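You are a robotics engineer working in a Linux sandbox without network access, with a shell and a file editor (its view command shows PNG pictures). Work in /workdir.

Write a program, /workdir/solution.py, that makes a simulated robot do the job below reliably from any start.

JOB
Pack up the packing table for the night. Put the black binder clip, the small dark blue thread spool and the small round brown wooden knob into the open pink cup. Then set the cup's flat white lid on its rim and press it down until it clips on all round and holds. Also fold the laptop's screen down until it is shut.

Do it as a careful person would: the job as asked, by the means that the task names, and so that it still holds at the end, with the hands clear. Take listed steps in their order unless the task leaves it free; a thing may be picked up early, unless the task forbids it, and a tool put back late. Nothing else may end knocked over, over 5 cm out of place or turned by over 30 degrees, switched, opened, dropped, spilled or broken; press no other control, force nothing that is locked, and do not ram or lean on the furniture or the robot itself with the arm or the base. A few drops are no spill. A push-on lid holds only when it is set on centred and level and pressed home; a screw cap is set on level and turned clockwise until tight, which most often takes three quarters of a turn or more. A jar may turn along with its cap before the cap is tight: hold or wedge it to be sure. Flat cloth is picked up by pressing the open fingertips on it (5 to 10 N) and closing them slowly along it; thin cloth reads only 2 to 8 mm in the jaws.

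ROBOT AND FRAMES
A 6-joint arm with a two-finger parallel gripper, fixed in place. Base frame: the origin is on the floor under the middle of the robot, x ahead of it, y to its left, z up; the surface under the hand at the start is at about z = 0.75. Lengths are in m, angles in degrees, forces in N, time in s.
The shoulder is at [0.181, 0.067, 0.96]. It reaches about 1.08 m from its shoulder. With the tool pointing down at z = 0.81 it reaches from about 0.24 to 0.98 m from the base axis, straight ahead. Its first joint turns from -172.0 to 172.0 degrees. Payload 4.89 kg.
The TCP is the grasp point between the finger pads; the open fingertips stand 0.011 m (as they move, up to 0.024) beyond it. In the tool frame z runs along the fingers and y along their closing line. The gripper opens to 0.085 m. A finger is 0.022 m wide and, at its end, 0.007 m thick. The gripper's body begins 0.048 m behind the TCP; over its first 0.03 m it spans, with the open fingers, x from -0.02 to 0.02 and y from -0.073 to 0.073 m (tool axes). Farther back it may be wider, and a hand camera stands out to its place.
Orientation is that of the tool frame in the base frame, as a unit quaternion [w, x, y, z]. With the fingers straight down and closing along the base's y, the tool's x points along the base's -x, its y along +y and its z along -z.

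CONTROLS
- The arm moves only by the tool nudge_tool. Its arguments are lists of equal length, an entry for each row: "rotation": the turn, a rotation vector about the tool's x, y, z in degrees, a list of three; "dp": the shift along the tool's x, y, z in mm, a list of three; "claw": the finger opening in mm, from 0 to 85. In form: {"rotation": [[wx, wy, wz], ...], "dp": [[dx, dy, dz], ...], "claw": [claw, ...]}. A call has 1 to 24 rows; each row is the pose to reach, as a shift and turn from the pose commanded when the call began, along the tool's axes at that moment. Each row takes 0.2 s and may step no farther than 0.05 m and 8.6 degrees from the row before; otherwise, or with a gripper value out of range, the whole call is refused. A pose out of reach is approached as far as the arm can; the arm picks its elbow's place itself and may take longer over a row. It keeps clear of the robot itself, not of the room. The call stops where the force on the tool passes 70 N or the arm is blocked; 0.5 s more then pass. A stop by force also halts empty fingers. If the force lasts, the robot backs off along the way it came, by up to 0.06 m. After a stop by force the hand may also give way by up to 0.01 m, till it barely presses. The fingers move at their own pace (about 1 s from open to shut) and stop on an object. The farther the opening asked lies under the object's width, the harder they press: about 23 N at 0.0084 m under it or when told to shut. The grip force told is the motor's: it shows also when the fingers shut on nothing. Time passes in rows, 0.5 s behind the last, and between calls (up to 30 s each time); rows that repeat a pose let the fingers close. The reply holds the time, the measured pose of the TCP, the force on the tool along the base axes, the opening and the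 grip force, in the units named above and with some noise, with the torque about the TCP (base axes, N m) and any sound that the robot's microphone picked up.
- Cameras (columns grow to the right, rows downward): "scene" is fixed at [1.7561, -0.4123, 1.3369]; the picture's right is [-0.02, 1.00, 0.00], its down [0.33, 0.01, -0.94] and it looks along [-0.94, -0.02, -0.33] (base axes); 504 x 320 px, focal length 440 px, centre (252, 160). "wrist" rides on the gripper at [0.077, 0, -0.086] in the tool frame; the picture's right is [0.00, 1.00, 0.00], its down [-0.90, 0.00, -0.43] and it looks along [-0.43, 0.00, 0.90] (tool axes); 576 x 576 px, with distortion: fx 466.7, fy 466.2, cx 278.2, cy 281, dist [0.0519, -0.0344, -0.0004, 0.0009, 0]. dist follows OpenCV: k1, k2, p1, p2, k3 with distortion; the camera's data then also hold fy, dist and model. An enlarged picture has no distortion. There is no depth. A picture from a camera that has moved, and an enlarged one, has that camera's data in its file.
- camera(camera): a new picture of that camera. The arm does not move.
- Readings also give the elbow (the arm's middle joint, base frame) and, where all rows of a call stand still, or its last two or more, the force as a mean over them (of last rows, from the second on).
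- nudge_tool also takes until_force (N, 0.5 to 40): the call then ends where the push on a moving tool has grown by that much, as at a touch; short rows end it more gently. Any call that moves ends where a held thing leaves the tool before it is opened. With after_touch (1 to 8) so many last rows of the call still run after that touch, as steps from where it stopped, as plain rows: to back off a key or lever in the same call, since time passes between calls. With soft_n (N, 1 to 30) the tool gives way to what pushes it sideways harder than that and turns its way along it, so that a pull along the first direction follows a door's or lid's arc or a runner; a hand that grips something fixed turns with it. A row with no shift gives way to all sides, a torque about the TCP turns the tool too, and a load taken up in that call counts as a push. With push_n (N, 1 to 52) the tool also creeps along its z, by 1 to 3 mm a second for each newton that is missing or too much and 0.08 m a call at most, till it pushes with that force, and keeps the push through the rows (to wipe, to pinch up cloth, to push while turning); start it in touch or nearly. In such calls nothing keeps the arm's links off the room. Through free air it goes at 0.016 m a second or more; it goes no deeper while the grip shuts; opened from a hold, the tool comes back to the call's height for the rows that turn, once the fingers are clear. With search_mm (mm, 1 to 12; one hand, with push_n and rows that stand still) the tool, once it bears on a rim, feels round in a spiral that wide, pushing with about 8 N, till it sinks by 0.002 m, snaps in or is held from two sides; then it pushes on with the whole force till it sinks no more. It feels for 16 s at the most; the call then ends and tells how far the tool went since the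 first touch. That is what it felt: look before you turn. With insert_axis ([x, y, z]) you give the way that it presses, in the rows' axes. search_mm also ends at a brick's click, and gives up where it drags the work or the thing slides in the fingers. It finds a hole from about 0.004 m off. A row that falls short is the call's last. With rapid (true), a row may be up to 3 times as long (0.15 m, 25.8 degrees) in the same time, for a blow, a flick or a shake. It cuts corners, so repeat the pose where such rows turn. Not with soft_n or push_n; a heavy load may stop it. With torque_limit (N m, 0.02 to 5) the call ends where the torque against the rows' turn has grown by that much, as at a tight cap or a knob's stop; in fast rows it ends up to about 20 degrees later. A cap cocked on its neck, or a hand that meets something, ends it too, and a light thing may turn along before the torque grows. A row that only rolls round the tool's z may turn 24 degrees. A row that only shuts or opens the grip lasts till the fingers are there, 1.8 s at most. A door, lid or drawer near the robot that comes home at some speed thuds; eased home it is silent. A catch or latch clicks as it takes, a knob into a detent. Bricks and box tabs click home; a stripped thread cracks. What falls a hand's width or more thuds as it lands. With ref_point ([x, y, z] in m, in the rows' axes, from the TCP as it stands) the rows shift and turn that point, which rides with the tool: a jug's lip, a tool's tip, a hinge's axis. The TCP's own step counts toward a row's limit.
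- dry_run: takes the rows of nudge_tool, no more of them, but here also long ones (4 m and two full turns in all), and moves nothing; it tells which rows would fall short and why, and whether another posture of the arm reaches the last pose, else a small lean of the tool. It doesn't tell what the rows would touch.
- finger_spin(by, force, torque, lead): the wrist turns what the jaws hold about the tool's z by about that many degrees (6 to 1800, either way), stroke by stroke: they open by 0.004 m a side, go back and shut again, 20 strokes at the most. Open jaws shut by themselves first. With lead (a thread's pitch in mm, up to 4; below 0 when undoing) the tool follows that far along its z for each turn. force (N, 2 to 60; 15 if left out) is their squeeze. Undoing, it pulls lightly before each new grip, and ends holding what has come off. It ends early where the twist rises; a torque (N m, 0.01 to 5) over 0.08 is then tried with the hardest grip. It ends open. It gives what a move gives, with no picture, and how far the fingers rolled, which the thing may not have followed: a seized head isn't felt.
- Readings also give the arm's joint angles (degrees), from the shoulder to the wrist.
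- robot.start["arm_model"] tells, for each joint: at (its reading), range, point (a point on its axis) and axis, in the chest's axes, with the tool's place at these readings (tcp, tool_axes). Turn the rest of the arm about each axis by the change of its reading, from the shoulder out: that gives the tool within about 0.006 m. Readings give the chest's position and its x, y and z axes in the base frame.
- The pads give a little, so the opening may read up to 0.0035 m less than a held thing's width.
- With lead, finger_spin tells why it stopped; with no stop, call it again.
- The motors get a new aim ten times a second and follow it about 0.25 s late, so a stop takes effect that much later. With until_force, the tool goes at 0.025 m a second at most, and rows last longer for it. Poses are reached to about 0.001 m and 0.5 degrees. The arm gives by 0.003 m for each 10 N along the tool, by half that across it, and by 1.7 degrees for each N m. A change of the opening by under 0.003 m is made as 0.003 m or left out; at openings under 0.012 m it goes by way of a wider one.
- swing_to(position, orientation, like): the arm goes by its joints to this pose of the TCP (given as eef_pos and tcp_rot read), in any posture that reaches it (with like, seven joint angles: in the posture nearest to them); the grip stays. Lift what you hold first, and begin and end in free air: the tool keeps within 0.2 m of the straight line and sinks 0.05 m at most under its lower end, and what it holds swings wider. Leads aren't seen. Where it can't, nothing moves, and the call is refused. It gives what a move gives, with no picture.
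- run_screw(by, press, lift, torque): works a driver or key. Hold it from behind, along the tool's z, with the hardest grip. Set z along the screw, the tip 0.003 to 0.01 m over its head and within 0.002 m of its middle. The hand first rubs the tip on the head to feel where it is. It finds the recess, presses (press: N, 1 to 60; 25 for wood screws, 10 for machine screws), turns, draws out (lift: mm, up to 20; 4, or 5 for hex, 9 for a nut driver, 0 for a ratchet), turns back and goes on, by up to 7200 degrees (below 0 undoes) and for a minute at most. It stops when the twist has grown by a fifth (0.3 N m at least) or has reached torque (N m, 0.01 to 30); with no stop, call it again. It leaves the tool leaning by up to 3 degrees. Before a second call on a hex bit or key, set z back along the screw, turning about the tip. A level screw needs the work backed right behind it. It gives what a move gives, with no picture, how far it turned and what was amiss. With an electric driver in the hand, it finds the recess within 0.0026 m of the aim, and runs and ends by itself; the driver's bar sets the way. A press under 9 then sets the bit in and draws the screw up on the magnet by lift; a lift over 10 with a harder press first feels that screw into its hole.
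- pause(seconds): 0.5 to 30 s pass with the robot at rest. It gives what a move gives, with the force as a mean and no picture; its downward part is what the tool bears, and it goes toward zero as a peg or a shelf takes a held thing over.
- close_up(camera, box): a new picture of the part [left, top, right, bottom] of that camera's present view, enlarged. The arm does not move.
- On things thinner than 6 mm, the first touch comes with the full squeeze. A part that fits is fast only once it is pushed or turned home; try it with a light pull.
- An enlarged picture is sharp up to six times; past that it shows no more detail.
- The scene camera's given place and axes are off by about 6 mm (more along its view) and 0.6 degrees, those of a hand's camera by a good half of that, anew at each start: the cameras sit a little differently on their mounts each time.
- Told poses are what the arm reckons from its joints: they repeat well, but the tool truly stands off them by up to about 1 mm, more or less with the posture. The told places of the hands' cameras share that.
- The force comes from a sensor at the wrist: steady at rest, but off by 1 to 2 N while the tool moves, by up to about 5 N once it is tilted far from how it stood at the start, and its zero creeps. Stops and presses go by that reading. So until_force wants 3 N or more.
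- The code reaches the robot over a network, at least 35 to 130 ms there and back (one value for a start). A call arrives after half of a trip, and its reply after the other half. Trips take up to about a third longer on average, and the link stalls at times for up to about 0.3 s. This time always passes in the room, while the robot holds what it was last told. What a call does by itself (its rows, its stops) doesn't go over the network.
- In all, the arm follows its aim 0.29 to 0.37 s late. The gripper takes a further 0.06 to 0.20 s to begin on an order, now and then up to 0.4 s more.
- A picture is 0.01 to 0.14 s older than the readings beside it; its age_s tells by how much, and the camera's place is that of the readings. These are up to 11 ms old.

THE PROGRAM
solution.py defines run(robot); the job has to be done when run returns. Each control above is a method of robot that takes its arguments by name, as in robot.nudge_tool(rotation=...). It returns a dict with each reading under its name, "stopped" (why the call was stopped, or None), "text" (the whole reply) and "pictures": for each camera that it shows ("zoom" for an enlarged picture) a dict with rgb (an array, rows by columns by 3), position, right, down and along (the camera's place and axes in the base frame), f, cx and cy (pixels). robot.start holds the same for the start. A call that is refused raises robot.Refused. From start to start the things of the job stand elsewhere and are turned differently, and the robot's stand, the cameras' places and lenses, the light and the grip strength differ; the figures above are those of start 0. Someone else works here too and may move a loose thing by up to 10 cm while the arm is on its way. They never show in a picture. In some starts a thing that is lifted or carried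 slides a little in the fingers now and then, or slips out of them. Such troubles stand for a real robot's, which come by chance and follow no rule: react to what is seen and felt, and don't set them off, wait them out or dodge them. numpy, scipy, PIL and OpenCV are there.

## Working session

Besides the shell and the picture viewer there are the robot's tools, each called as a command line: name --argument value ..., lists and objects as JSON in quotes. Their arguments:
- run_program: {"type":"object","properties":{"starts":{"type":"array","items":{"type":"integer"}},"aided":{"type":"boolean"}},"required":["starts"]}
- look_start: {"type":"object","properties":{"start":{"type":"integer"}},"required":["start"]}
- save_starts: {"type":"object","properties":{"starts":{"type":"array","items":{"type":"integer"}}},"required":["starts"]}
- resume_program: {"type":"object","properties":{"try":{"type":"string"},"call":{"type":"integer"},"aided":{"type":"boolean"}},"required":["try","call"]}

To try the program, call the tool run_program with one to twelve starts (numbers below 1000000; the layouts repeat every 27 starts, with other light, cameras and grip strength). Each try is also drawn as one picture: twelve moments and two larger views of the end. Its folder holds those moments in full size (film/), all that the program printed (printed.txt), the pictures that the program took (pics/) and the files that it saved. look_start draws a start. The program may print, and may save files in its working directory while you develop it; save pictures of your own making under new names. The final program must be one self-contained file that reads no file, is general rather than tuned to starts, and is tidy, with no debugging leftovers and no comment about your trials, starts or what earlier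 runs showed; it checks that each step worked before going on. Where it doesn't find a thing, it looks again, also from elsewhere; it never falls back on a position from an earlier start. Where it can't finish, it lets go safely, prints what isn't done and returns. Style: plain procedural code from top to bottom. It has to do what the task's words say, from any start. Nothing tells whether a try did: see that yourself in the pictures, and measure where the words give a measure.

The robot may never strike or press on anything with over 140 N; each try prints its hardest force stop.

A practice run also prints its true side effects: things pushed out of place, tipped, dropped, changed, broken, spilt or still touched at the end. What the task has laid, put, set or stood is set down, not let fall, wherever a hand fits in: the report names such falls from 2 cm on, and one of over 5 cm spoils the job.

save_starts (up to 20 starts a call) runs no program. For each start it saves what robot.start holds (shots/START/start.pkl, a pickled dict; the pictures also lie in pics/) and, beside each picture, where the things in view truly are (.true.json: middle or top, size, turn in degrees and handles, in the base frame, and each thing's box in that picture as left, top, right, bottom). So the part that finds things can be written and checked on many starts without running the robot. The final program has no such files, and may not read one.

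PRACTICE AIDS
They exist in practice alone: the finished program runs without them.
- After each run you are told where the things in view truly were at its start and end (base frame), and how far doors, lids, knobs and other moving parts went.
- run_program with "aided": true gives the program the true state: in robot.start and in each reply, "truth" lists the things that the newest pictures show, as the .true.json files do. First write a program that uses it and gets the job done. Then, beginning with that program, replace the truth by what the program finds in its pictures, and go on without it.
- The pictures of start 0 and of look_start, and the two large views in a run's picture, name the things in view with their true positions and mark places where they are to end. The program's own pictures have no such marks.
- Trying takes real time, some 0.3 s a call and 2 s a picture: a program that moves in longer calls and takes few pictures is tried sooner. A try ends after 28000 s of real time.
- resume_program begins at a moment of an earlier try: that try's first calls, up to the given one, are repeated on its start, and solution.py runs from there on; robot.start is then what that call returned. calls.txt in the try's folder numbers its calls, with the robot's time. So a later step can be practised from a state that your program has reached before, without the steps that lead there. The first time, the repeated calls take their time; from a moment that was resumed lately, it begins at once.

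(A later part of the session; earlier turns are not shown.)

View /workdir/m0.png

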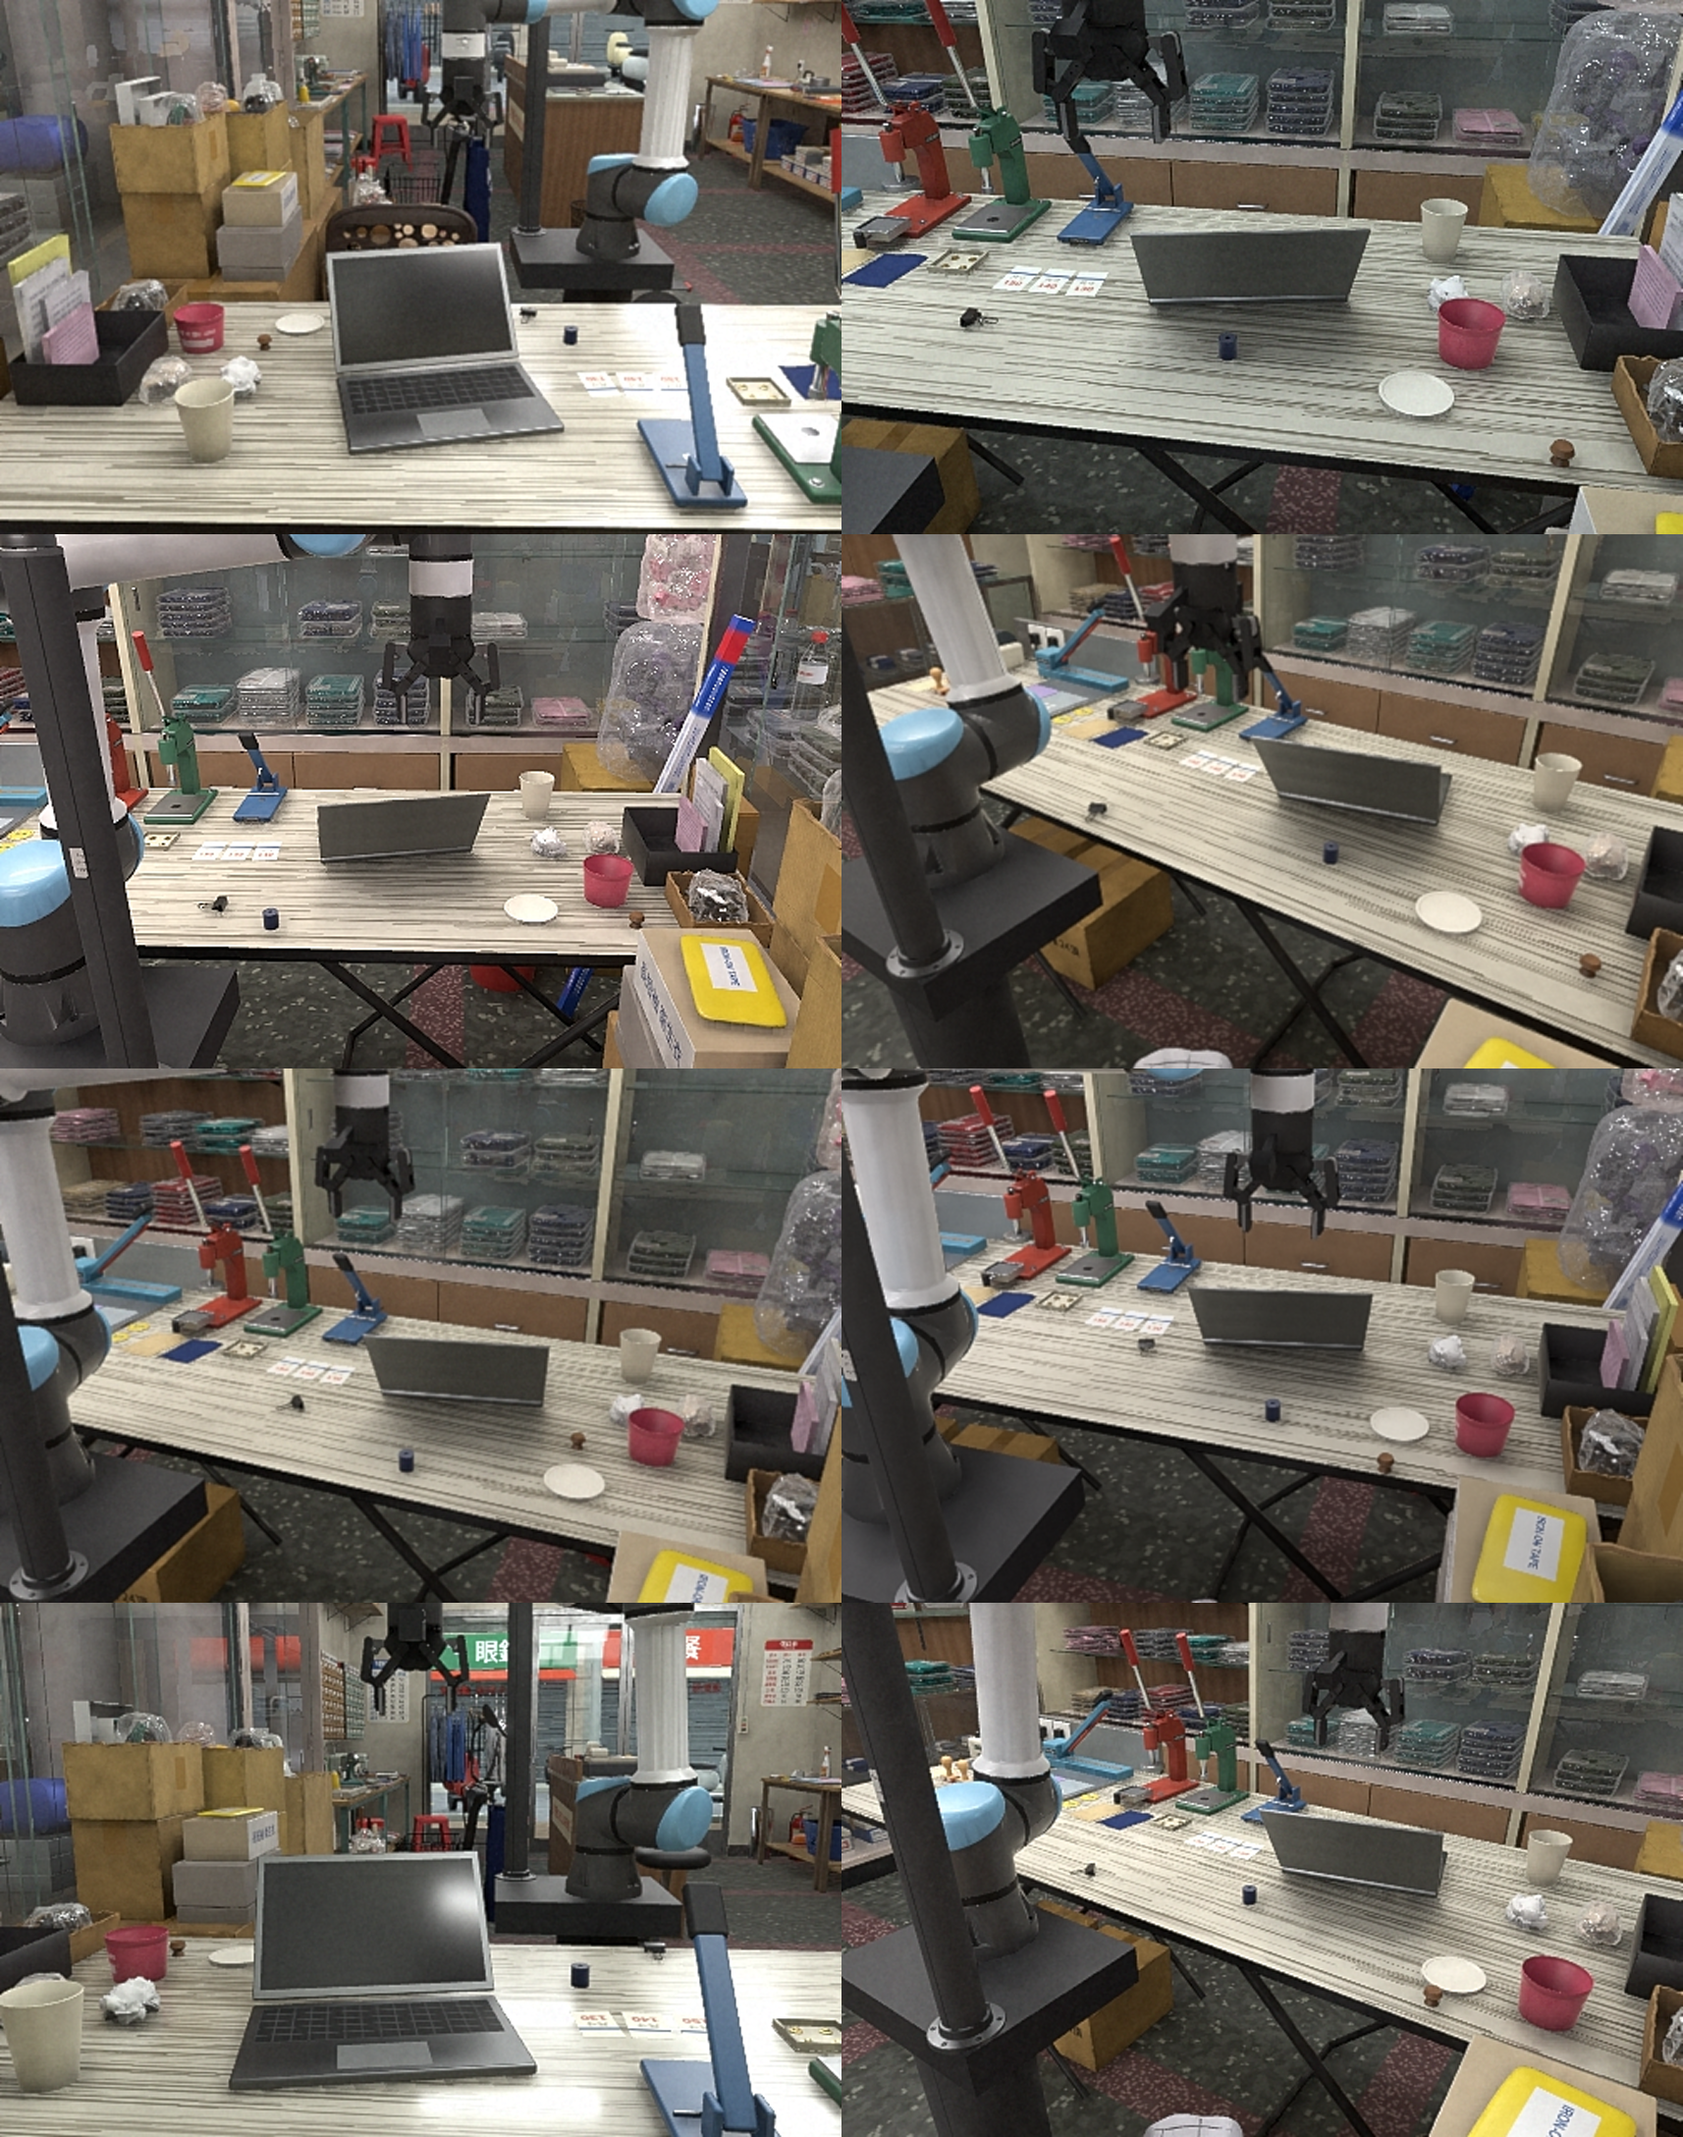

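View /workdir/mw.png

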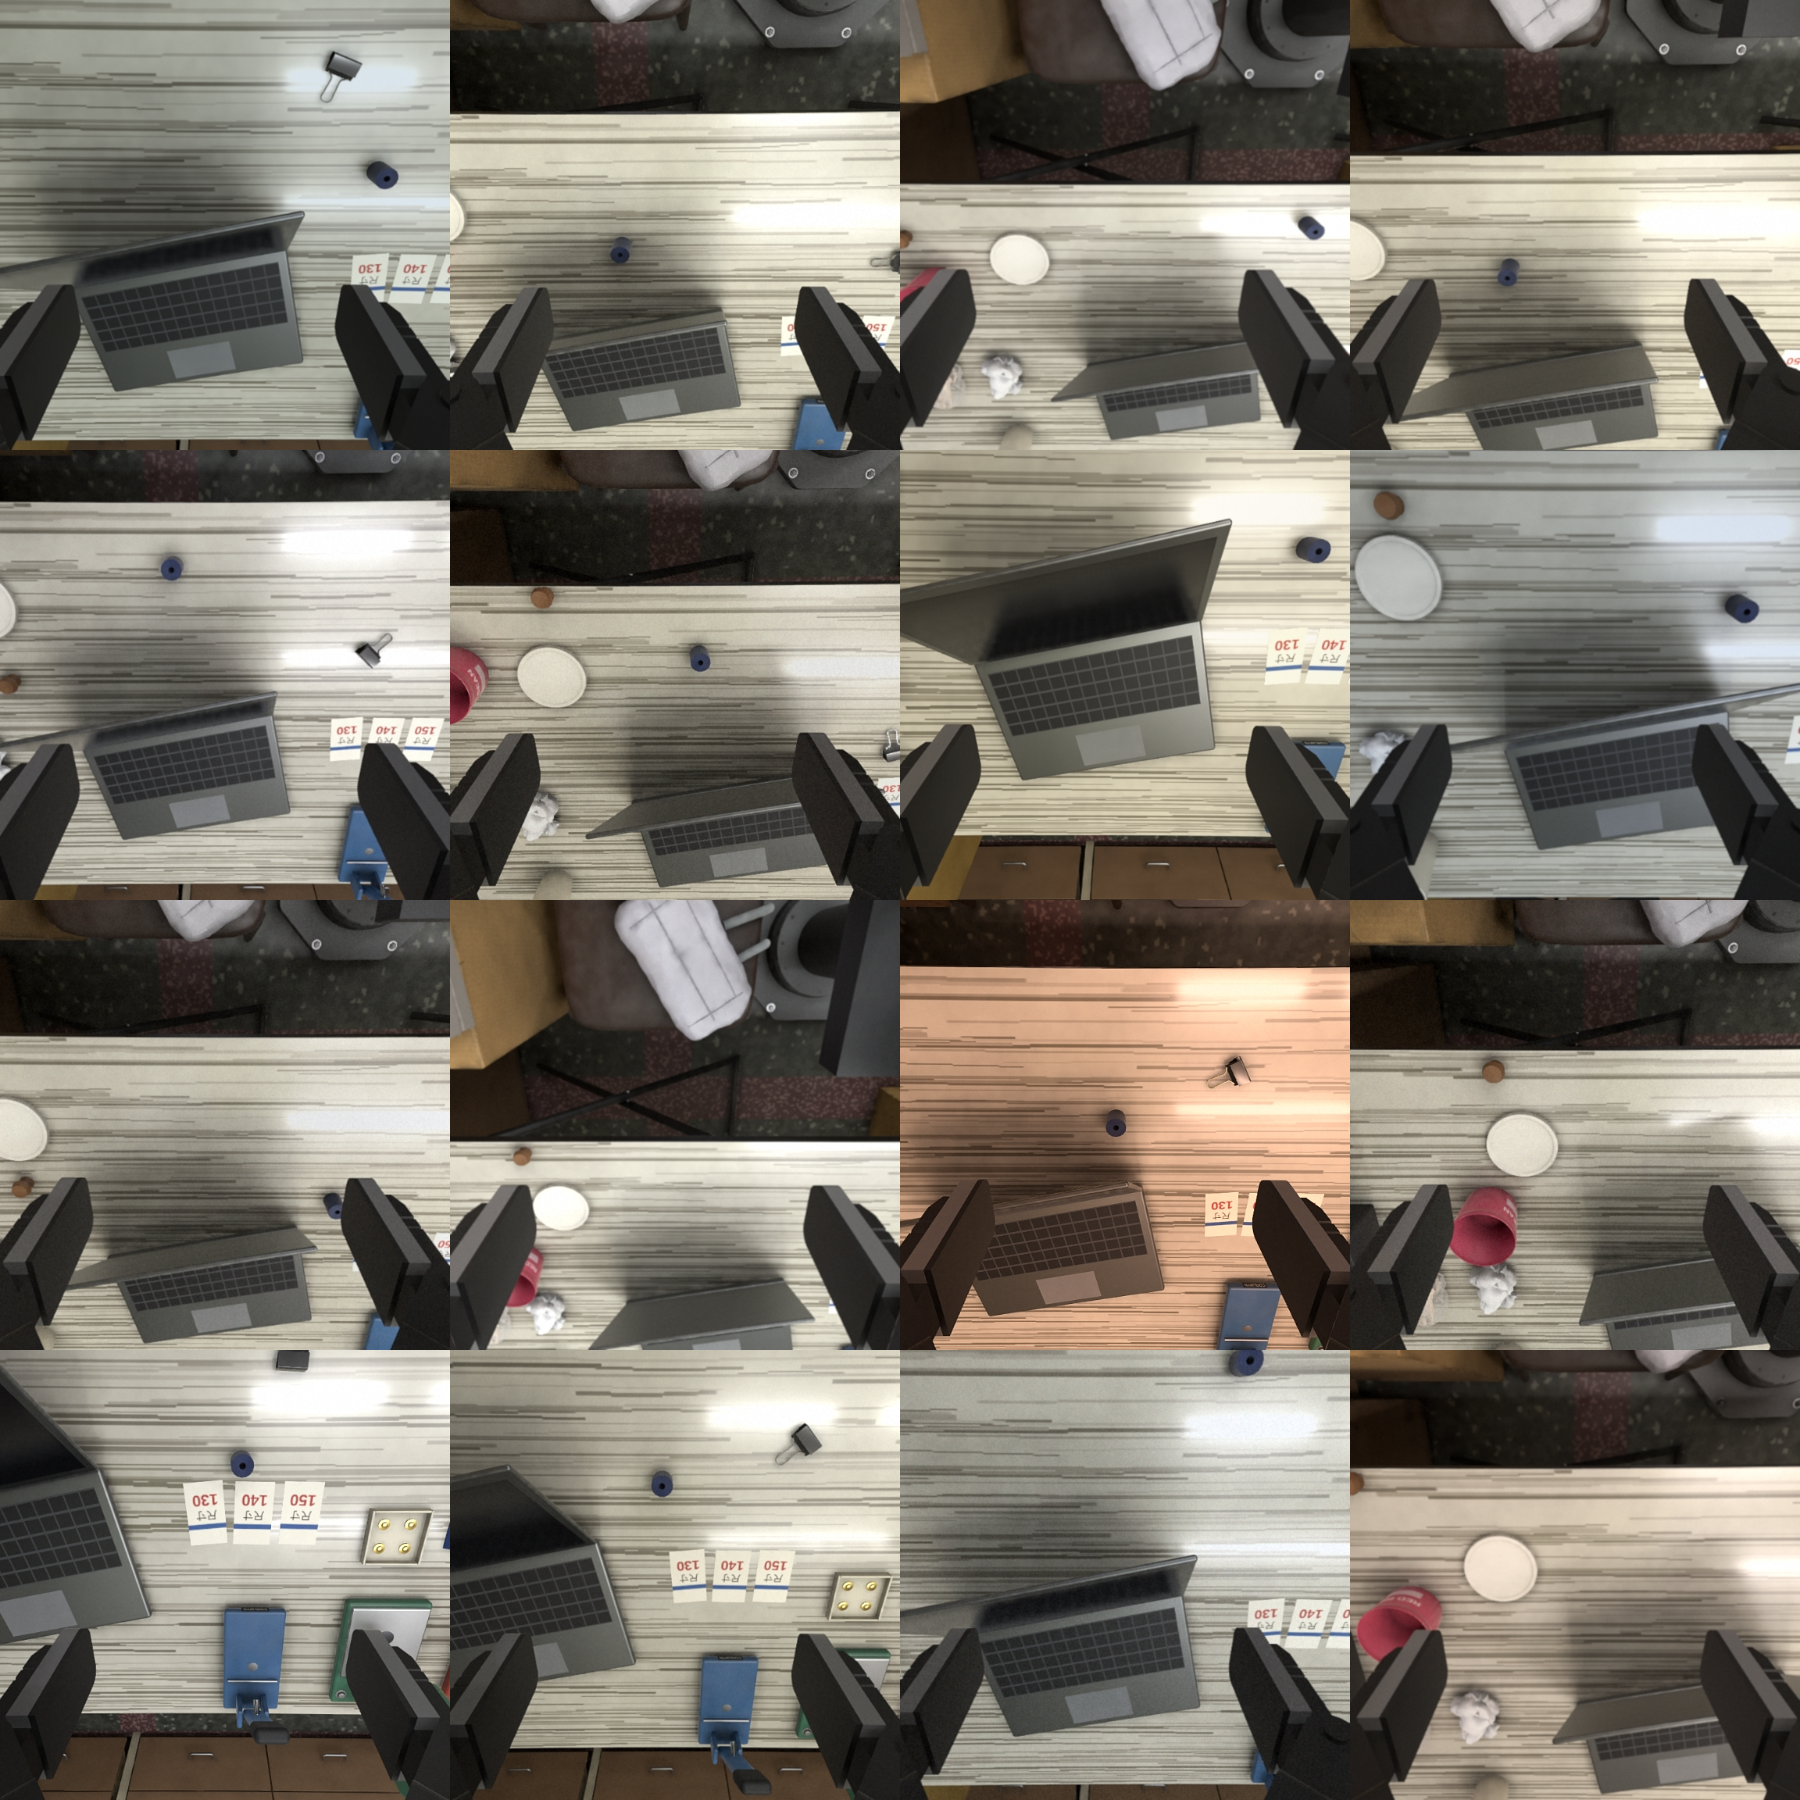

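```bash
mkdir -p /workdir/dev && cd /workdir && cat > dev/lib.py <<'E'
import numpy as np, cv2, pickle, json
from scipy.spatial.transform import Rotation as Rot

S = {}

def note(r):
    S['r'] = r
    S['p'] = np.array(r['eef_pos'], float)
    w, x, y, z = r['tcp_rot']
    S['R'] = Rot.from_quat([x, y, z, w]).as_matrix()
    return r

def down(yaw=0.0, pitch=0.0, roll=0.0):
    return Rot.from_euler('z', yaw, degrees=True).as_matrix() @ np.diag([-1.0, 1, -1]) @ Rot.from_euler('YX', [pitch, roll], degrees=True).as_matrix()

def rows_to(poses, step, turn):
    p, R = S['p'], S['R']
    out = []
    for q, Q in poses:
        q = np.array(q, float)
        w = Rot.from_matrix(R.T @ Q).as_rotvec()
        n = int(max(1, np.ceil(np.linalg.norm(q - p) / step), np.ceil(np.degrees(np.linalg.norm(w)) / turn)))
        for i in range(1, n + 1):
            out.append((p + (q - p) * i / n, R @ Rot.from_rotvec(w * i / n).as_matrix()))
        p, R = q, Q
    return out

def send(rows, claw, **kw):
    p, R = S['p'], S['R']
    claws = claw if isinstance(claw, list) else [claw] * len(rows)
    r = S['robot'].nudge_tool(
        rotation=[np.degrees(Rot.from_matrix(R.T @ Q).as_rotvec()).tolist() for q, Q in rows],
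        dp=[(1000 * R.T @ (q - p)).tolist() for q, Q in rows], claw=[float(c) for c in claws], **kw)
    S['claw'] = claws[-1]
    return note(r)

def go(p, R=None, claw=None, step=0.04, turn=8.0, **kw):
    R = S['R'] if R is None else R
    claw = S['claw'] if claw is None else claw
    while True:
        rows = rows_to([(p, R)], step, turn)
        r = send(rows[:24], claw, **kw)
        if len(rows) <= 24 or r['stopped']:
            return r

def grip(claw, n=1):
    return send([(S['p'], S['R'])] * n, claw)

def show(tag=''):
    r = S['r']
    print(tag, 't', r['time'], 'p', r['eef_pos'], 'F', r['force'], 'T', r['ft_torque'], 'w', r['width'], r['finger_force'], 'stop', r['stopped'], r.get('sound', ''))

def begin(robot):
    S['robot'] = robot
    note(robot.start)
    S['claw'] = 85

def truth(name, r=None):
    t = (r or S['r']).get('truth') or []
    if isinstance(t, dict): t = t['things']
    for x in t:
        if x['name'] == name: return x

def look_at(target, dist, yaw=0.0, pitch=0.0, **kw):
    R = down(yaw, pitch)
    cam = np.array(target) - R @ np.array([-0.4317, 0, 0.902]) * dist
    return go(cam - R @ np.array([0.077, 0, -0.086]), R, **kw)
E
cat > dev/e1.py <<'E'
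def run(robot):
    begin(robot)
    print(robot.start.get('truth'))
    lid = np.array([0.47,-0.63,0.755]); cup=np.array([0.462,-0.759,0.785])
    r = look_at(lid, 0.40, 0, 25.6)
    print(r['text']); print(r.keys()); print(r['pictures'].keys())
    r = robot.camera(camera='wrist'); print(r['text']); print(r.get('truth'))
    look_at(lid, 0.2, 0, 25.6); show()
    robot.camera(camera='wrist')
    look_at(lid, 0.2, 0, -20); show()
    robot.camera(camera='wrist')
    robot.close_up(camera='wrist', box=[150,150,410,410])
    robot.close_up(camera='scene', box=[305,190,410,240])
    look_at(lid, 0.35, 0, 0); show()
    look_at(cup, 0.25, 0, 0); show()
    robot.camera(camera='wrist')
E
cat dev/lib.py dev/e1.py > solution.py
```

```text
(no output)
```

run_program --starts '[5]' --aided true

```text
start 5: the program ran to its end; ended at 9 s after 11 calls; force stops 0; side effects: none; picture: runs/002_start5/film.png
truly, at the start (base frame, m): binder clip middle [0.586, -0.116, 0.758], turned 108.0 degrees; dessert cup middle [0.462, -0.759, 0.785], turned 164.0 degrees; thread spool middle [0.436, -0.421, 0.765], turned 84.0 degrees; drawer knob middle [0.352, -0.624, 0.762], turned 171.0 degrees; laptop lid middle [0.607, -0.387, 0.853], turned to 128.0 degrees (shut 0.0, open 135.0); lid middle [0.47, -0.63, 0.755], turned 180.0 degrees
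truly, at the end (base frame, m): binder clip middle [0.586, -0.116, 0.758], turned 108.0 degrees; dessert cup middle [0.462, -0.759, 0.785], turned 164.0 degrees; thread spool middle [0.436, -0.421, 0.765], turned 84.0 degrees; drawer knob middle [0.352, -0.624, 0.762], turned 171.0 degrees; laptop lid middle [0.607, -0.387, 0.853], turned to 128.0 degrees (shut 0.0, open 135.0); lid middle [0.47, -0.63, 0.755], turned 180.0 degrees; bag of keys middle [0.45, -0.951, 0.79], turned 180.0 degrees; bits tray middle [0.45, -0.95, 0.775], turned -180.0 degrees; order pad middle [0.662, -0.985, 0.831], turned -180.0 degrees; crumpled tissue middle [0.722, -0.685, 0.77], turned -160.0 degrees; paper tray middle [0.68, -0.94, 0.787], turned -180.0 degrees; snack wrapper middle [0.74, -0.802, 0.775], turned -180.0 degrees; order pad middle [0.67, -1.012, 0.864], turned -180.0 degrees; order pad middle [0.692, -0.972, 0.806], turned -180.0 degrees; order pad middle [0.696, -0.999, 0.849], turned -180.0 degrees; label box middle [0.035, -0.798, 0.81], turned 179.0 degrees
truly, parts that move: laptop lid turns from 0 (shut) to 135 (open) degrees: 128 at the start, 128 to 128 on the way, 128 at the end
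9601]
chest axes: [[1.0, 0.0001, -0.0001], [-0.0001, 1.0, 0.0], [0.0001, 0.0, 1.0]]
dict_keys(['stopped', 'text', 'time', 'eef_pos', 'tcp_rot', 'force', 'ft_torque', 'width', 'finger_force', 'joint angles', 'elbow', "joints allow a turn about the tool's z of", 'chest position', 'chest axes', 'truth', 'pictures'])
dict_keys([])
taken
[{'name': 'binder clip', 'centre': [0.586, -0.116, 0.758], 'size': [0.032, 0.053, 0.017], 'yaw': 108.0, 'tilt': 0, 'foot_top_z': [0.75, 0.767]}, {'name': 'dessert cup', 'centre': [0.462, -0.759, 0.785], 'size': [0.09, 0.09, 0.069], 'yaw': 164.0, 'tilt': 0, 'foot_top_z': [0.75, 0.819]}, {'name': 'thread spool', 'centre': [0.436, -0.421, 0.765], 'size': [0.027, 0.027, 0.03], 'yaw': 84.0, 'tilt': 0, 'foot_top_z': [0.75, 0.78]}, {'name': 'drawer knob', 'centre': [0.352, -0.624, 0.762], 'size': [0.028, 0.028, 0.024], 'yaw': 171.0, 'tilt': 0, 'foot_top_z': [0.75, 0.774]}, {'name': 'laptop lid', 'centre': [0.607, -0.387, 0.853], 'handles': [[0.543, -0.4, 0.936]], 'moves': 'turns', 'axis': [0.21, -0.98, 0.0], 'pivot': [0.674, -0.372, 0.767], 'now': 128.0, 'shut_open': [0.0, 135.0]}, {'name': 'lid', 'centre': [0.47, -0.63, 0.755], 'size': [0.098, 0.098, 0.01], 'yaw': 180.0, 'tilt': 0, 'foot_top_z': [0.75, 0.759]}, {'name': 'crumpled tissue', 'centre': [0.722, -0.685, 0.77], 'size': [0.092, 0.071, 0.04], 'yaw': -160.0, 'tilt': 0, 'foot_top_z': [0.75, 0.79]}, {'name': 'snack wrapper', 'centre': [0.74, -0.802, 0.775], 'size': [0.111, 0.071, 0.05], 'yaw': -180.0, 'tilt': 0, 'foot_top_z': [0.75, 0.8]}, {'name': 'bag of keys', 'centre': [0.45, -0.951, 0.79], 'size': [0.136, 0.098, 0.075], 'yaw': 180.0, 'tilt': 0, 'foot_top_z': [0.753, 0.828]}, {'name': 'bits tray', 'centre': [0.45, -0.95, 0.775], 'size': [0.17, 0.13, 0.05], 'yaw': -180.0, 'tilt': 0, 'foot_top_z':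 [0.75, 0.8]}, {'name': 'order pad', 'centre': [0.662, -0.985, 0.831], 'size': [0.14, 0.012, 0.155], 'yaw': -180.0, 'tilt': 0, 'foot_top_z': [0.754, 0.909]}, {'name': 'paper tray', 'centre': [0.68, -0.94, 0.787], 'size': [0.22, 0.17, 0.075], 'yaw': -180.0, 'tilt': 0, 'foot_top_z': [0.75, 0.825]}]
 t 4.0 p [0.502, -0.6306, 0.8438] F [0.9, -0.9, 0.9] T [0.09, 0.05, -0.05] w 0.0852 0.1 stop None 
 t 5.9 p [0.4289, -0.6301, 0.8414] F [0.7, 0.6, 0.7] T [-0.07, 0.11, -0.03] w 0.0852 0.1 stop None 
 t 7.5 p [0.3961, -0.6305, 0.985] F [0.5, 0.0, 0.0] T [0.0, 0.07, -0.02] w 0.0852 0.1 stop None 
 t 8.9 p [0.4312, -0.7592, 0.9244] F [0.3, 0.2, 1.0] T [-0.03, 0.05, 0.02] w 0.0852 0.0 stop None
```

```bash
cd /workdir && ls runs/002_start5 runs/002_start5/pics; cat runs/002_start5/printed.txt | cut -c1-400 | head -20; cat > dev/mont.py <<'E'
import sys,cv2,numpy as np
out=sys.argv[1]; cols=int(sys.argv[2]); w=int(sys.argv[3]); fs=sys.argv[4:]
ims=[]
for f in fs:
    i=cv2.imread(f); h=int(i.shape[0]*w/i.shape[1]); i=cv2.resize(i,(w,h),interpolation=cv2.INTER_AREA if w<i.shape[1] else cv2.INTER_CUBIC)
    cv2.putText(i,'/'.join(f.split('/')[-3:]).replace('/pics','')[-34:],(3,12),0,0.4,(0,255,255),1); ims.append(i)
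H=max(i.shape[0] for i in ims)
ims=[np.pad(i,((0,H-i.shape[0]),(0,0),(0,0))) for i in ims]
while len(ims)%cols: ims.append(np.zeros_like(ims[0]))
cv2.imwrite(out,np.vstack([np.hstack(ims[i:i+cols]) for i in range(0,len(ims),cols)]))
E
python3 dev/mont.py m.png 3 576 runs/002_start5/pics/00[1-9]*.png runs/002_start5/pics/01*.png 2>&1 || python3 dev/mont.py m.png 3 576 runs/002_start5/pics/*.png
```

```text
runs/002_start5:
calls.txt
film
film.png
pics
printed.txt
solution.py

runs/002_start5/pics:
000_scene.json
000_scene.png
000_wrist.json
000_wrist.png
002_wrist.json
002_wrist.png
004_wrist.json
004_wrist.png
007_wrist.json
007_wrist.png
008_zoom.json
008_zoom.png
009_zoom.json
009_zoom.png
012_wrist.json
012_wrist.png
[{'name': 'binder clip', 'centre': [0.586, -0.116, 0.758], 'size': [0.032, 0.053, 0.017], 'yaw': 108.0, 'tilt': 0, 'foot_top_z': [0.75, 0.767]}, {'name': 'dessert cup', 'centre': [0.462, -0.759, 0.785], 'size': [0.09, 0.09, 0.069], 'yaw': 164.0, 'tilt': 0, 'foot_top_z': [0.75, 0.819]}, {'name': 'thread spool', 'centre': [0.436, -0.421, 0.765], 'size': [0.027, 0.027, 0.03], 'yaw': 84.0, 'tilt': 0, 
time: 2.1
eef_pos: [0.5025, -0.6301, 1.0443]
tcp_rot: [-0.221, 0.002, 0.975, 0.002]
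force: [0.3, -0.7, -0.7]
ft_torque: [0.06, 0.07, -0.06]
width: 0.0852
finger_force: 0.0
joint angles: [-58.3, 53.8, 0.0, 25.1, 64.5, 111.4, -55.4]
elbow: [0.2459, -0.2881, 1.2107]
joints allow a turn about the tool's z of: [230.0, -120.0]
chest position: [0.0001, -0.0001, 0.9601]
chest axes: [[1.0, 0.0001, -0.0001], [-0.0001, 1.0, 0.0], [0.0001, 0.0, 1.0]]
dict_keys(['stopped', 'text', 'time', 'eef_pos', 'tcp_rot', 'force', 'ft_torque', 'width', 'finger_force', 'joint angles', 'elbow', "joints allow a turn about the tool's z of", 'chest position', 'chest axes', 'truth', 'pictures'])
dict_keys([])
taken
[{'name': 'binder clip', 'centre': [0.586, -0.116, 0.758], 'size': [0.032, 0.053, 0.017], 'yaw': 108.0, 'tilt': 0, 'foot_top_z': [0.75, 0.767]}, {'name': 'dessert cup', 'centre': [0.462, -0.759, 0.785], 'size': [0.09, 0.09, 0.069], 'yaw': 164.0, 'tilt': 0, 'foot_top_z': [0.75, 0.819]}, {'name': 'thread spool', 'centre': [0.436, -0.421, 0.765], 'size': [0.027, 0.027, 0.03], 'yaw': 84.0, 'tilt': 0, 
 t 4.0 p [0.502, -0.6306, 0.8438] F [0.9, -0.9, 0.9] T [0.09, 0.05, -0.05] w 0.0852 0.1 stop None 
 t 5.9 p [0.4289, -0.6301, 0.8414] F [0.7, 0.6, 0.7] T [-0.07, 0.11, -0.03] w 0.0852 0.1 stop None 
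 t 7.5 p [0.3961, -0.6305, 0.985] F [0.5, 0.0, 0.0] T [0.0, 0.07, -0.02] w 0.0852 0.1 stop None 
```

View /workdir/m.png

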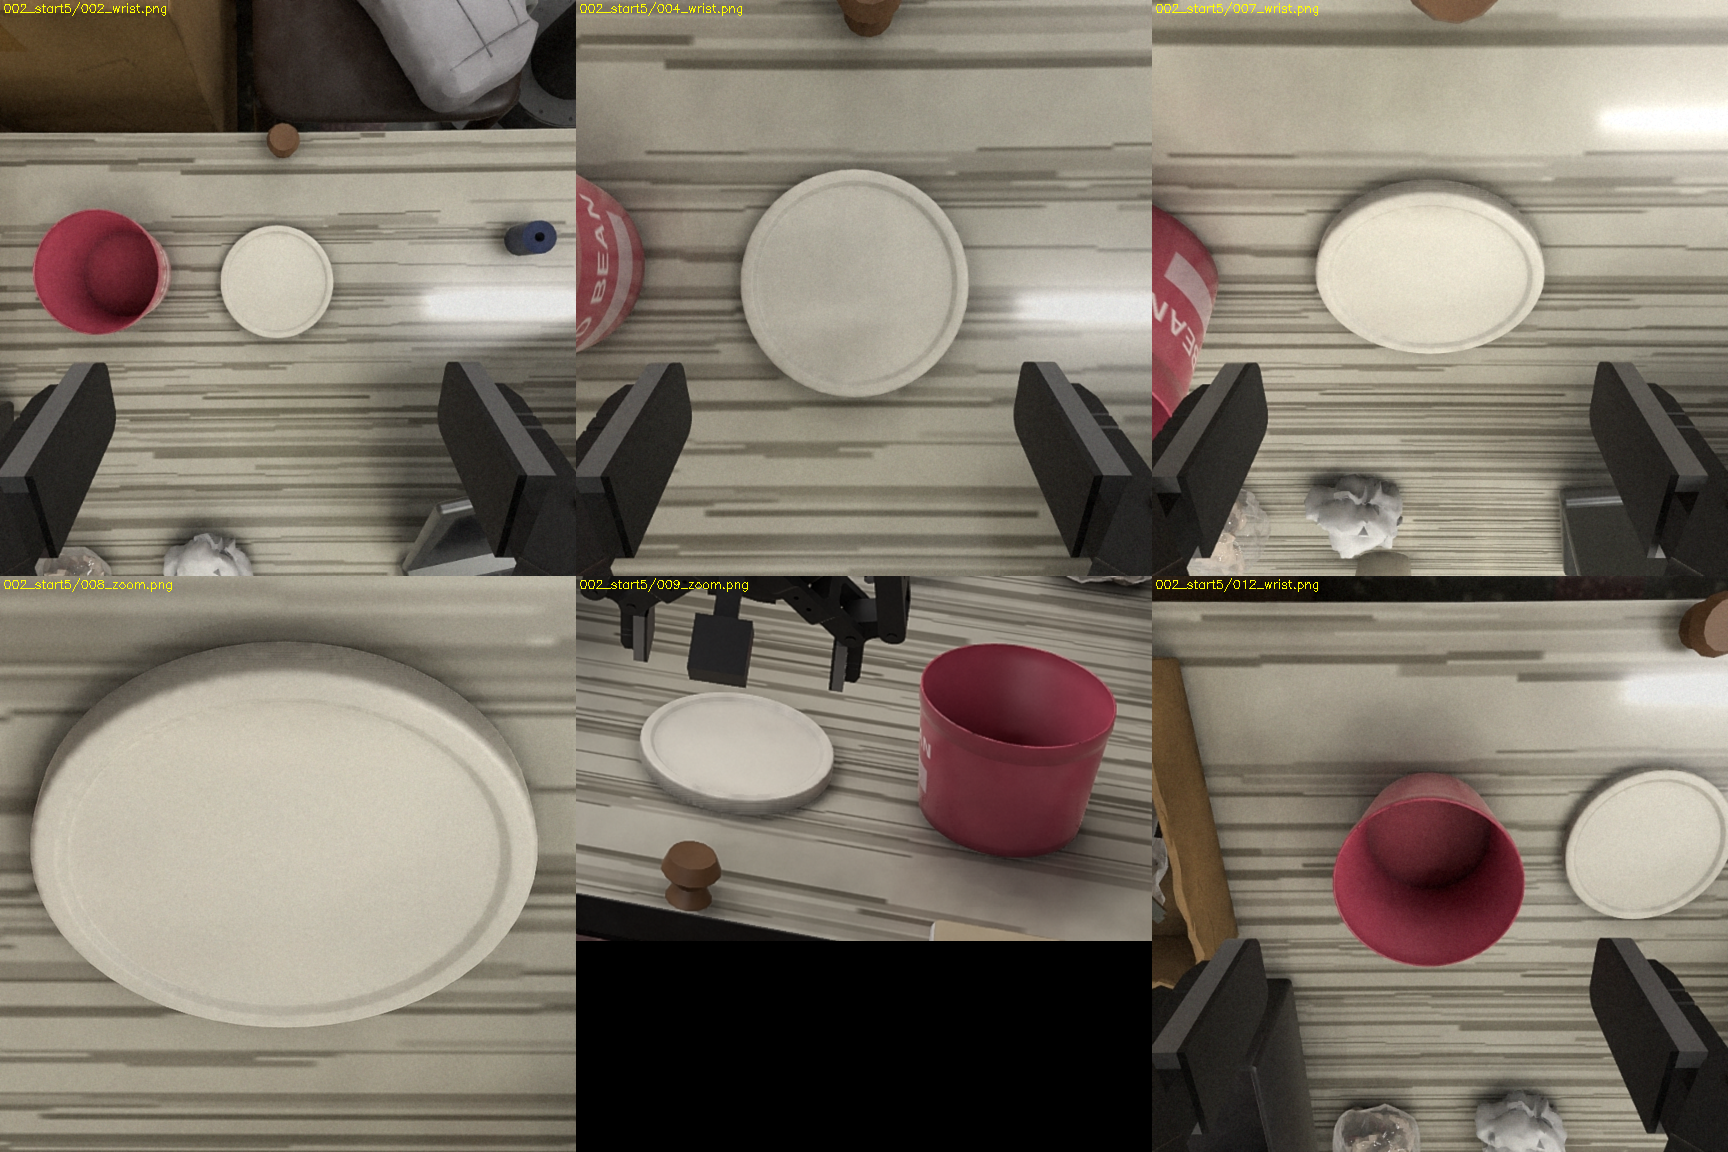

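```bash
cd /workdir && cat > dev/e2.py <<'E'
def lidnow():
    r = S['robot'].camera(camera='wrist')
    t = truth('lid', r); print('   lid', t and (t['centre'], t['yaw'], t['tilt'], t['foot_top_z']))
    return t
def run(robot):
    begin(robot)
    lid = np.array([0.47,-0.63,0.755])
    R = down(0)
    go([0.47,-0.55,0.85], R, 0); grip(0); show()
    for dy in [0.08, 0.0, 0.03, 0.040]:
        go([0.47,-0.63+dy,0.795], R)
        go([0.47,-0.63+dy,0.765], R, step=0.002, until_force=4); show('touch %.3f'%dy)
        note(robot.pause(seconds=0.5)); show('    ')
        go([0.47,-0.63+dy,0.795], R)
    go([0.47,-0.63,0.83], R, 85); grip(85)
    lidnow()
    go([0.47-0.040,-0.63,0.775], R)
    go([0.47-0.040,-0.63,0.755], R, step=0.002, until_force=4); show('table')
    z = S['p'][2]+0.003
    go([0.47-0.040,-0.63,z], R); show()
    lidnow()
    go([0.47-0.033,-0.63,z], R, step=0.002); show()
    lidnow()
    grip(76); show('grip')
    lidnow()
    go(S['p']+[0,0,0.04], R, step=0.01); show('lift')
    lidnow()
    robot.close_up(camera='scene', box=[295,170,410,245])
E
cat dev/lib.py dev/e2.py > solution.py
```

```text
(no output)
```

run_program --starts '[5]' --aided true

```text
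start 5: the program ran to its end; ended at 36 s after 32 calls; force stops 0; side effects: none; picture: runs/003_start5/film.png
truly, at the start (base frame, m): binder clip middle [0.586, -0.116, 0.758], turned 108.0 degrees; dessert cup middle [0.462, -0.759, 0.785], turned 164.0 degrees; thread spool middle [0.436, -0.421, 0.765], turned 84.0 degrees; drawer knob middle [0.352, -0.624, 0.762], turned 171.0 degrees; laptop lid middle [0.607, -0.387, 0.853], turned to 128.0 degrees (shut 0.0, open 135.0); lid middle [0.47, -0.63, 0.755], turned 180.0 degrees
truly, at the end (base frame, m): binder clip middle [0.586, -0.116, 0.758], turned 108.0 degrees; dessert cup middle [0.462, -0.759, 0.785], turned 164.0 degrees; thread spool middle [0.436, -0.421, 0.765], turned 84.0 degrees; drawer knob middle [0.352, -0.624, 0.762], turned 171.0 degrees; laptop lid middle [0.607, -0.387, 0.853], turned to 128.0 degrees (shut 0.0, open 135.0); lid middle [0.479, -0.629, 0.755], turned 180.0 degrees; crumpled tissue middle [0.722, -0.685, 0.77], turned -160.0 degrees; bag of keys middle [0.45, -0.951, 0.79], turned 180.0 degrees; bits tray middle [0.45, -0.95, 0.775], turned -180.0 degrees; snack wrapper middle [0.74, -0.802, 0.775], turned -180.0 degrees; paper tray middle [0.68, -0.94, 0.787], turned -180.0 degrees; order pad middle [0.662, -0.985, 0.831], turned -180.0 degrees; order pad middle [0.692, -0.972, 0.806], turned -180.0 degrees; label box middle [0.035, -0.798, 0.81], turned 179.0 degrees; laptop middle [0.78, -0.35, 0.757], turned 102.0 degrees
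truly, parts that move: laptop lid turns from 0 (shut) to 135 (open) degrees: 128 at the start, 128 to 128 on the way, 128 at the end
 t 3.3 p [0.4695, -0.5502, 0.85] F [0.2, 0.4, 0.7] T [-0.05, 0.02, 0.01] w 0.0 22.7 stop None 
touch 0.080 t 7.5 p [0.4704, -0.5497, 0.7742] F [0.3, -0.2, 1.4] T [0.01, 0.07, -0.01] w 0.0 22.5 stop stopped in row 13: the force on the tool changed by as much as was asked; the commanded pose now lies on the row's line, as far along as the tool got 
     t 8.6 p [0.4704, -0.5498, 0.7743] F [0.3, 0.0, 0.9] T [0.01, 0.04, 0.0] w 0.0 22.3 stop None 
touch 0.000 t 12.8 p [0.4698, -0.6303, 0.7836] F [0.7, 0.4, 0.9] T [-0.03, 0.09, 0.0] w 0.0 18.8 stop stopped in row 8: the force on the tool changed by as much as was asked; the commanded pose now lies on the row's line, as far along as the tool got 
     t 13.8 p [0.4698, -0.6304, 0.7836] F [0.4, 0.2, 0.8] T [-0.04, 0.05, 0.01] w 0.0 18.1 stop None 
touch 0.030 t 17.8 p [0.4706, -0.6006, 0.7836] F [0.7, 0.2, 0.4] T [-0.01, 0.09, 0.01] w 0.0 22.7 stop stopped in row 8: the force on the tool changed by as much as was asked; the commanded pose now lies on the row's line, as far along as the tool got 
     t 18.8 p [0.4707, -0.6006, 0.7836] F [0.6, 0.2, 0.4] T [-0.02, 0.08, 0.01] w 0.0 22.5 stop None 
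touch 0.040 t 22.6 p [0.4701, -0.5902, 0.7836] F [0.1, 0.3, 1.2] T [-0.02, 0.02, 0.0] w 0.0 19.3 stop stopped in row 8: the force on the tool changed by as much as was asked; the commanded pose now lies on the row's line, as far along as the tool got 
     t 23.7 p [0.4701, -0.5903, 0.7836] F [0.0, 0.1, 1.2] T [0.0, 0.01, -0.01] w 0.0 19.2 stop None 
   lid ([0.47, -0.63, 0.755], -180.0, 0, [0.75, 0.759])
table t 30.2 p [0.4299, -0.6301, 0.7611] F [0.2, 0.2, 1.2] T [-0.05, 0.01, -0.01] w 0.0852 0.3 stop stopped in row 10: the force on the tool changed by as much as was asked; the commanded pose now lies on the row's line, as far along as the tool got 
 t 31.1 p [0.4298, -0.63, 0.7642] F [0.2, 0.4, 0.2] T [-0.05, 0.01, -0.02] w 0.0849 0.1 stop None 
   lid ([0.47, -0.63, 0.755], -180.0, 0, [0.75, 0.759])
 t 32.6 p [0.4375, -0.6295, 0.7643] F [0.1, 0.2, 0.1] T [-0.03, 0.01, -0.01] w 0.0849 0.0 stop None 
   lid ([0.472, -0.629, 0.755], -180.0, 0, [0.75, 0.76])
grip t 33.7 p [0.4375, -0.6294, 0.7646] F [0.2, 0.7, 2.2] T [-0.08, 0.07, -0.02] w 0.0759 0.3 stop None 
   lid ([0.479, -0.629, 0.755], -180.0, 0, [0.75, 0.759])
lift t 35.4 p [0.4374, -0.6298, 0.8041] F [0.3, 0.3, -0.1] T [-0.05, 0.04, 0.0] w 0.0759 0.1 stop None 
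   lid ([0.479, -0.629, 0.755], 180.0, 0, [0.75, 0.759])
```

```bash
cd /workdir && cat > dev/e3.py <<'E'
def lidnow():
    r = S['robot'].camera(camera='wrist')
    t = truth('lid', r); print('   lid', t and (t['centre'], t['yaw'], t['tilt'], t['foot_top_z']))
    return np.array(t['centre'])
def run(robot):
    begin(robot)
    lid = np.array([0.47,-0.63,0.755])
    R = down(0)
    go([0.47,-0.52,0.85], R, 0); grip(0)
    go([0.47,-0.52,0.78], R)
    go([0.47,-0.52,0.765], R, step=0.002, until_force=4)
    for n in (10, 20):
      for k in range(3):
        send([(S['p']+[0.003*i,0,0],R) for i in range(1,6)], 0, push_n=n); show('slide')
    go(S['p']+[0,0,0.05], R)
    go([0.47,-0.63,0.83], R, 85); grip(85)
    for yaw, tipz, w in [(0,0.7655,81),(11,0.7655,0),(-5,0.7635,81), (20,0.768,81)]:
        c = lidnow()
        R = down(yaw); d = -R[:,0]
        go(np.r_[(c-0.040*d)[:2],0.80], R, 85)
        go(np.r_[(c-0.040*d)[:2],tipz], R)
        go(np.r_[(c-0.032*d)[:2],tipz], R, step=0.002); show('in')
        c=lidnow(); print('off',(c-S['p'])@d)
        grip(w); show('grip')
        c=lidnow(); print('off',(c-S['p'])@d)
        grip(85)
        go(S['p']+[0,0,0.04], R, step=0.02)
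E
cat dev/lib.py dev/e3.py > solution.py
```

```text
(no output)
```

run_program --starts '[5]' --aided true

```text
start 5: the program ran to its end; ended at 50 s after 49 calls; force stops 0; side effects: none; picture: runs/004_start5/film.png
truly, at the start (base frame, m): binder clip middle [0.586, -0.116, 0.758], turned 108.0 degrees; dessert cup middle [0.462, -0.759, 0.785], turned 164.0 degrees; thread spool middle [0.436, -0.421, 0.765], turned 84.0 degrees; drawer knob middle [0.352, -0.624, 0.762], turned 171.0 degrees; laptop lid middle [0.607, -0.387, 0.853], turned to 128.0 degrees (shut 0.0, open 135.0); lid middle [0.47, -0.63, 0.755], turned 180.0 degrees
truly, at the end (base frame, m): binder clip middle [0.586, -0.116, 0.758], turned 108.0 degrees; dessert cup middle [0.463, -0.763, 0.785], turned 163.0 degrees; thread spool middle [0.436, -0.421, 0.765], turned 84.0 degrees; drawer knob middle [0.352, -0.624, 0.762], turned 171.0 degrees; laptop lid middle [0.639, -0.396, 0.853], turned to 127.5 degrees (shut 0.0, open 135.0); lid middle [0.489, -0.631, 0.755], turned 176.0 degrees; crumpled tissue middle [0.722, -0.685, 0.77], turned -160.0 degrees; bag of keys middle [0.45, -0.951, 0.79], turned 180.0 degrees; bits tray middle [0.45, -0.95, 0.775], turned -180.0 degrees; snack wrapper middle [0.74, -0.802, 0.775], turned -180.0 degrees; paper tray middle [0.68, -0.94, 0.787], turned -180.0 degrees; order pad middle [0.662, -0.985, 0.831], turned -180.0 degrees; order pad middle [0.692, -0.972, 0.806], turned -180.0 degrees; order pad middle [0.67, -1.012, 0.864], turned -180.0 degrees; order pad middle [0.696, -0.999, 0.849], turned -180.0 degrees
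truly, parts that move: laptop lid turns from 0 (shut) to 135 (open) degrees: 128 at the start, 127.5 to 128 on the way, 127.5 at the end
slide t 7.6 p [0.4841, -0.5207, 0.7741] F [-5.0, 0.7, 9.3] T [-0.01, 0.07, 0.02] w 0.0 22.4 stop None 
slide t 9.3 p [0.499, -0.5213, 0.7741] F [-6.9, 0.1, 11.6] T [-0.02, 0.03, 0.0] w 0.0 22.1 stop None 
slide t 10.9 p [0.5137, -0.5205, 0.7741] F [-5.1, -0.5, 8.2] T [0.0, 0.06, 0.0] w 0.0 22.3 stop None 
slide t 12.6 p [0.5271, -0.5217, 0.7742] F [-13.4, 0.5, 22.8] T [0.02, 0.25, 0.03] w 0.0 22.6 stop None 
slide t 14.2 p [0.5409, -0.5228, 0.7743] F [-11.8, -1.7, 19.0] T [0.01, 0.3, -0.01] w 0.0 22.5 stop None 
slide t 15.8 p [0.5569, -0.5226, 0.7742] F [-14.9, -0.9, 19.7] T [0.27, -0.4, -0.04] w 0.0 22.9 stop None 
   lid ([0.47, -0.63, 0.755], 180.0, 0, [0.75, 0.759])
in t 22.6 p [0.4383, -0.6301, 0.7658] F [-0.2, 0.3, 0.2] T [-0.05, -0.03, -0.01] w 0.0849 0.0 stop None 
   lid ([0.473, -0.63, 0.755], -180.0, 0, [0.75, 0.76])
off 0.03469999999999995
grip t 24.2 p [0.4382, -0.6301, 0.766] F [0.1, 0.2, 0.4] T [-0.04, 0.01, -0.01] w 0.0813 0.0 stop None 
   lid ([0.48, -0.63, 0.755], 179.0, 0, [0.75, 0.759])
off 0.041800000000000004
   lid ([0.48, -0.63, 0.755], 179.0, 0, [0.75, 0.759])
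in t 30.0 p [0.4486, -0.6367, 0.7653] F [0.2, -0.1, 0.1] T [0.0, 0.01, -0.01] w 0.0852 0.1 stop None 
   lid ([0.483, -0.63, 0.755], 179.0, 0, [0.75, 0.76])
off 0.03504639537962249
grip t 31.3 p [0.4487, -0.6366, 0.7657] F [0.5, 0.1, 1.3] T [-0.04, 0.02, 0.0] w 0.0852 26.0 stop None 
   lid ([0.483, -0.63, 0.755], 179.0, 0, [0.75, 0.76])
off 0.03492915176174008
   lid ([0.483, -0.63, 0.755], 178.0, 0, [0.75, 0.759])
in t 37.9 p [0.4511, -0.6276, 0.7636] F [0.5, 0.6, 0.3] T [-0.09, 0.06, 0.0] w 0.0852 0.0 stop None 
   lid ([0.486, -0.631, 0.755], 178.0, 0, [0.75, 0.76])
off 0.03506352448874394
grip t 39.0 p [0.4511, -0.6277, 0.7637] F [0.2, 0.5, 0.3] T [-0.07, 0.01, -0.01] w 0.0813 0.0 stop None 
   lid ([0.489, -0.631, 0.755], 176.0, 0, [0.75, 0.76])
off 0.038043393008744424
   lid ([0.489, -0.631, 0.755], 176.0, 0, [0.75, 0.759])
in t 46.4 p [0.4592, -0.64, 0.7783] F [-5.4, 13.8, 38.8] T [-3.22, -0.68, -0.24] w 0.0855 0.0 stop None 
   lid ([0.489, -0.631, 0.755], 176.0, 0, [0.75, 0.759])
off 0.03108102138935108
grip t 47.5 p [0.4596, -0.64, 0.7779] F [-4.7, 14.4, 39.7] T [-3.2, -0.64, -0.2] w 0.0849 10.8 stop None 
   lid ([0.489, -0.631, 0.755], 176.0, 0, [0.75, 0.759])
off 0.030705144341036706
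```

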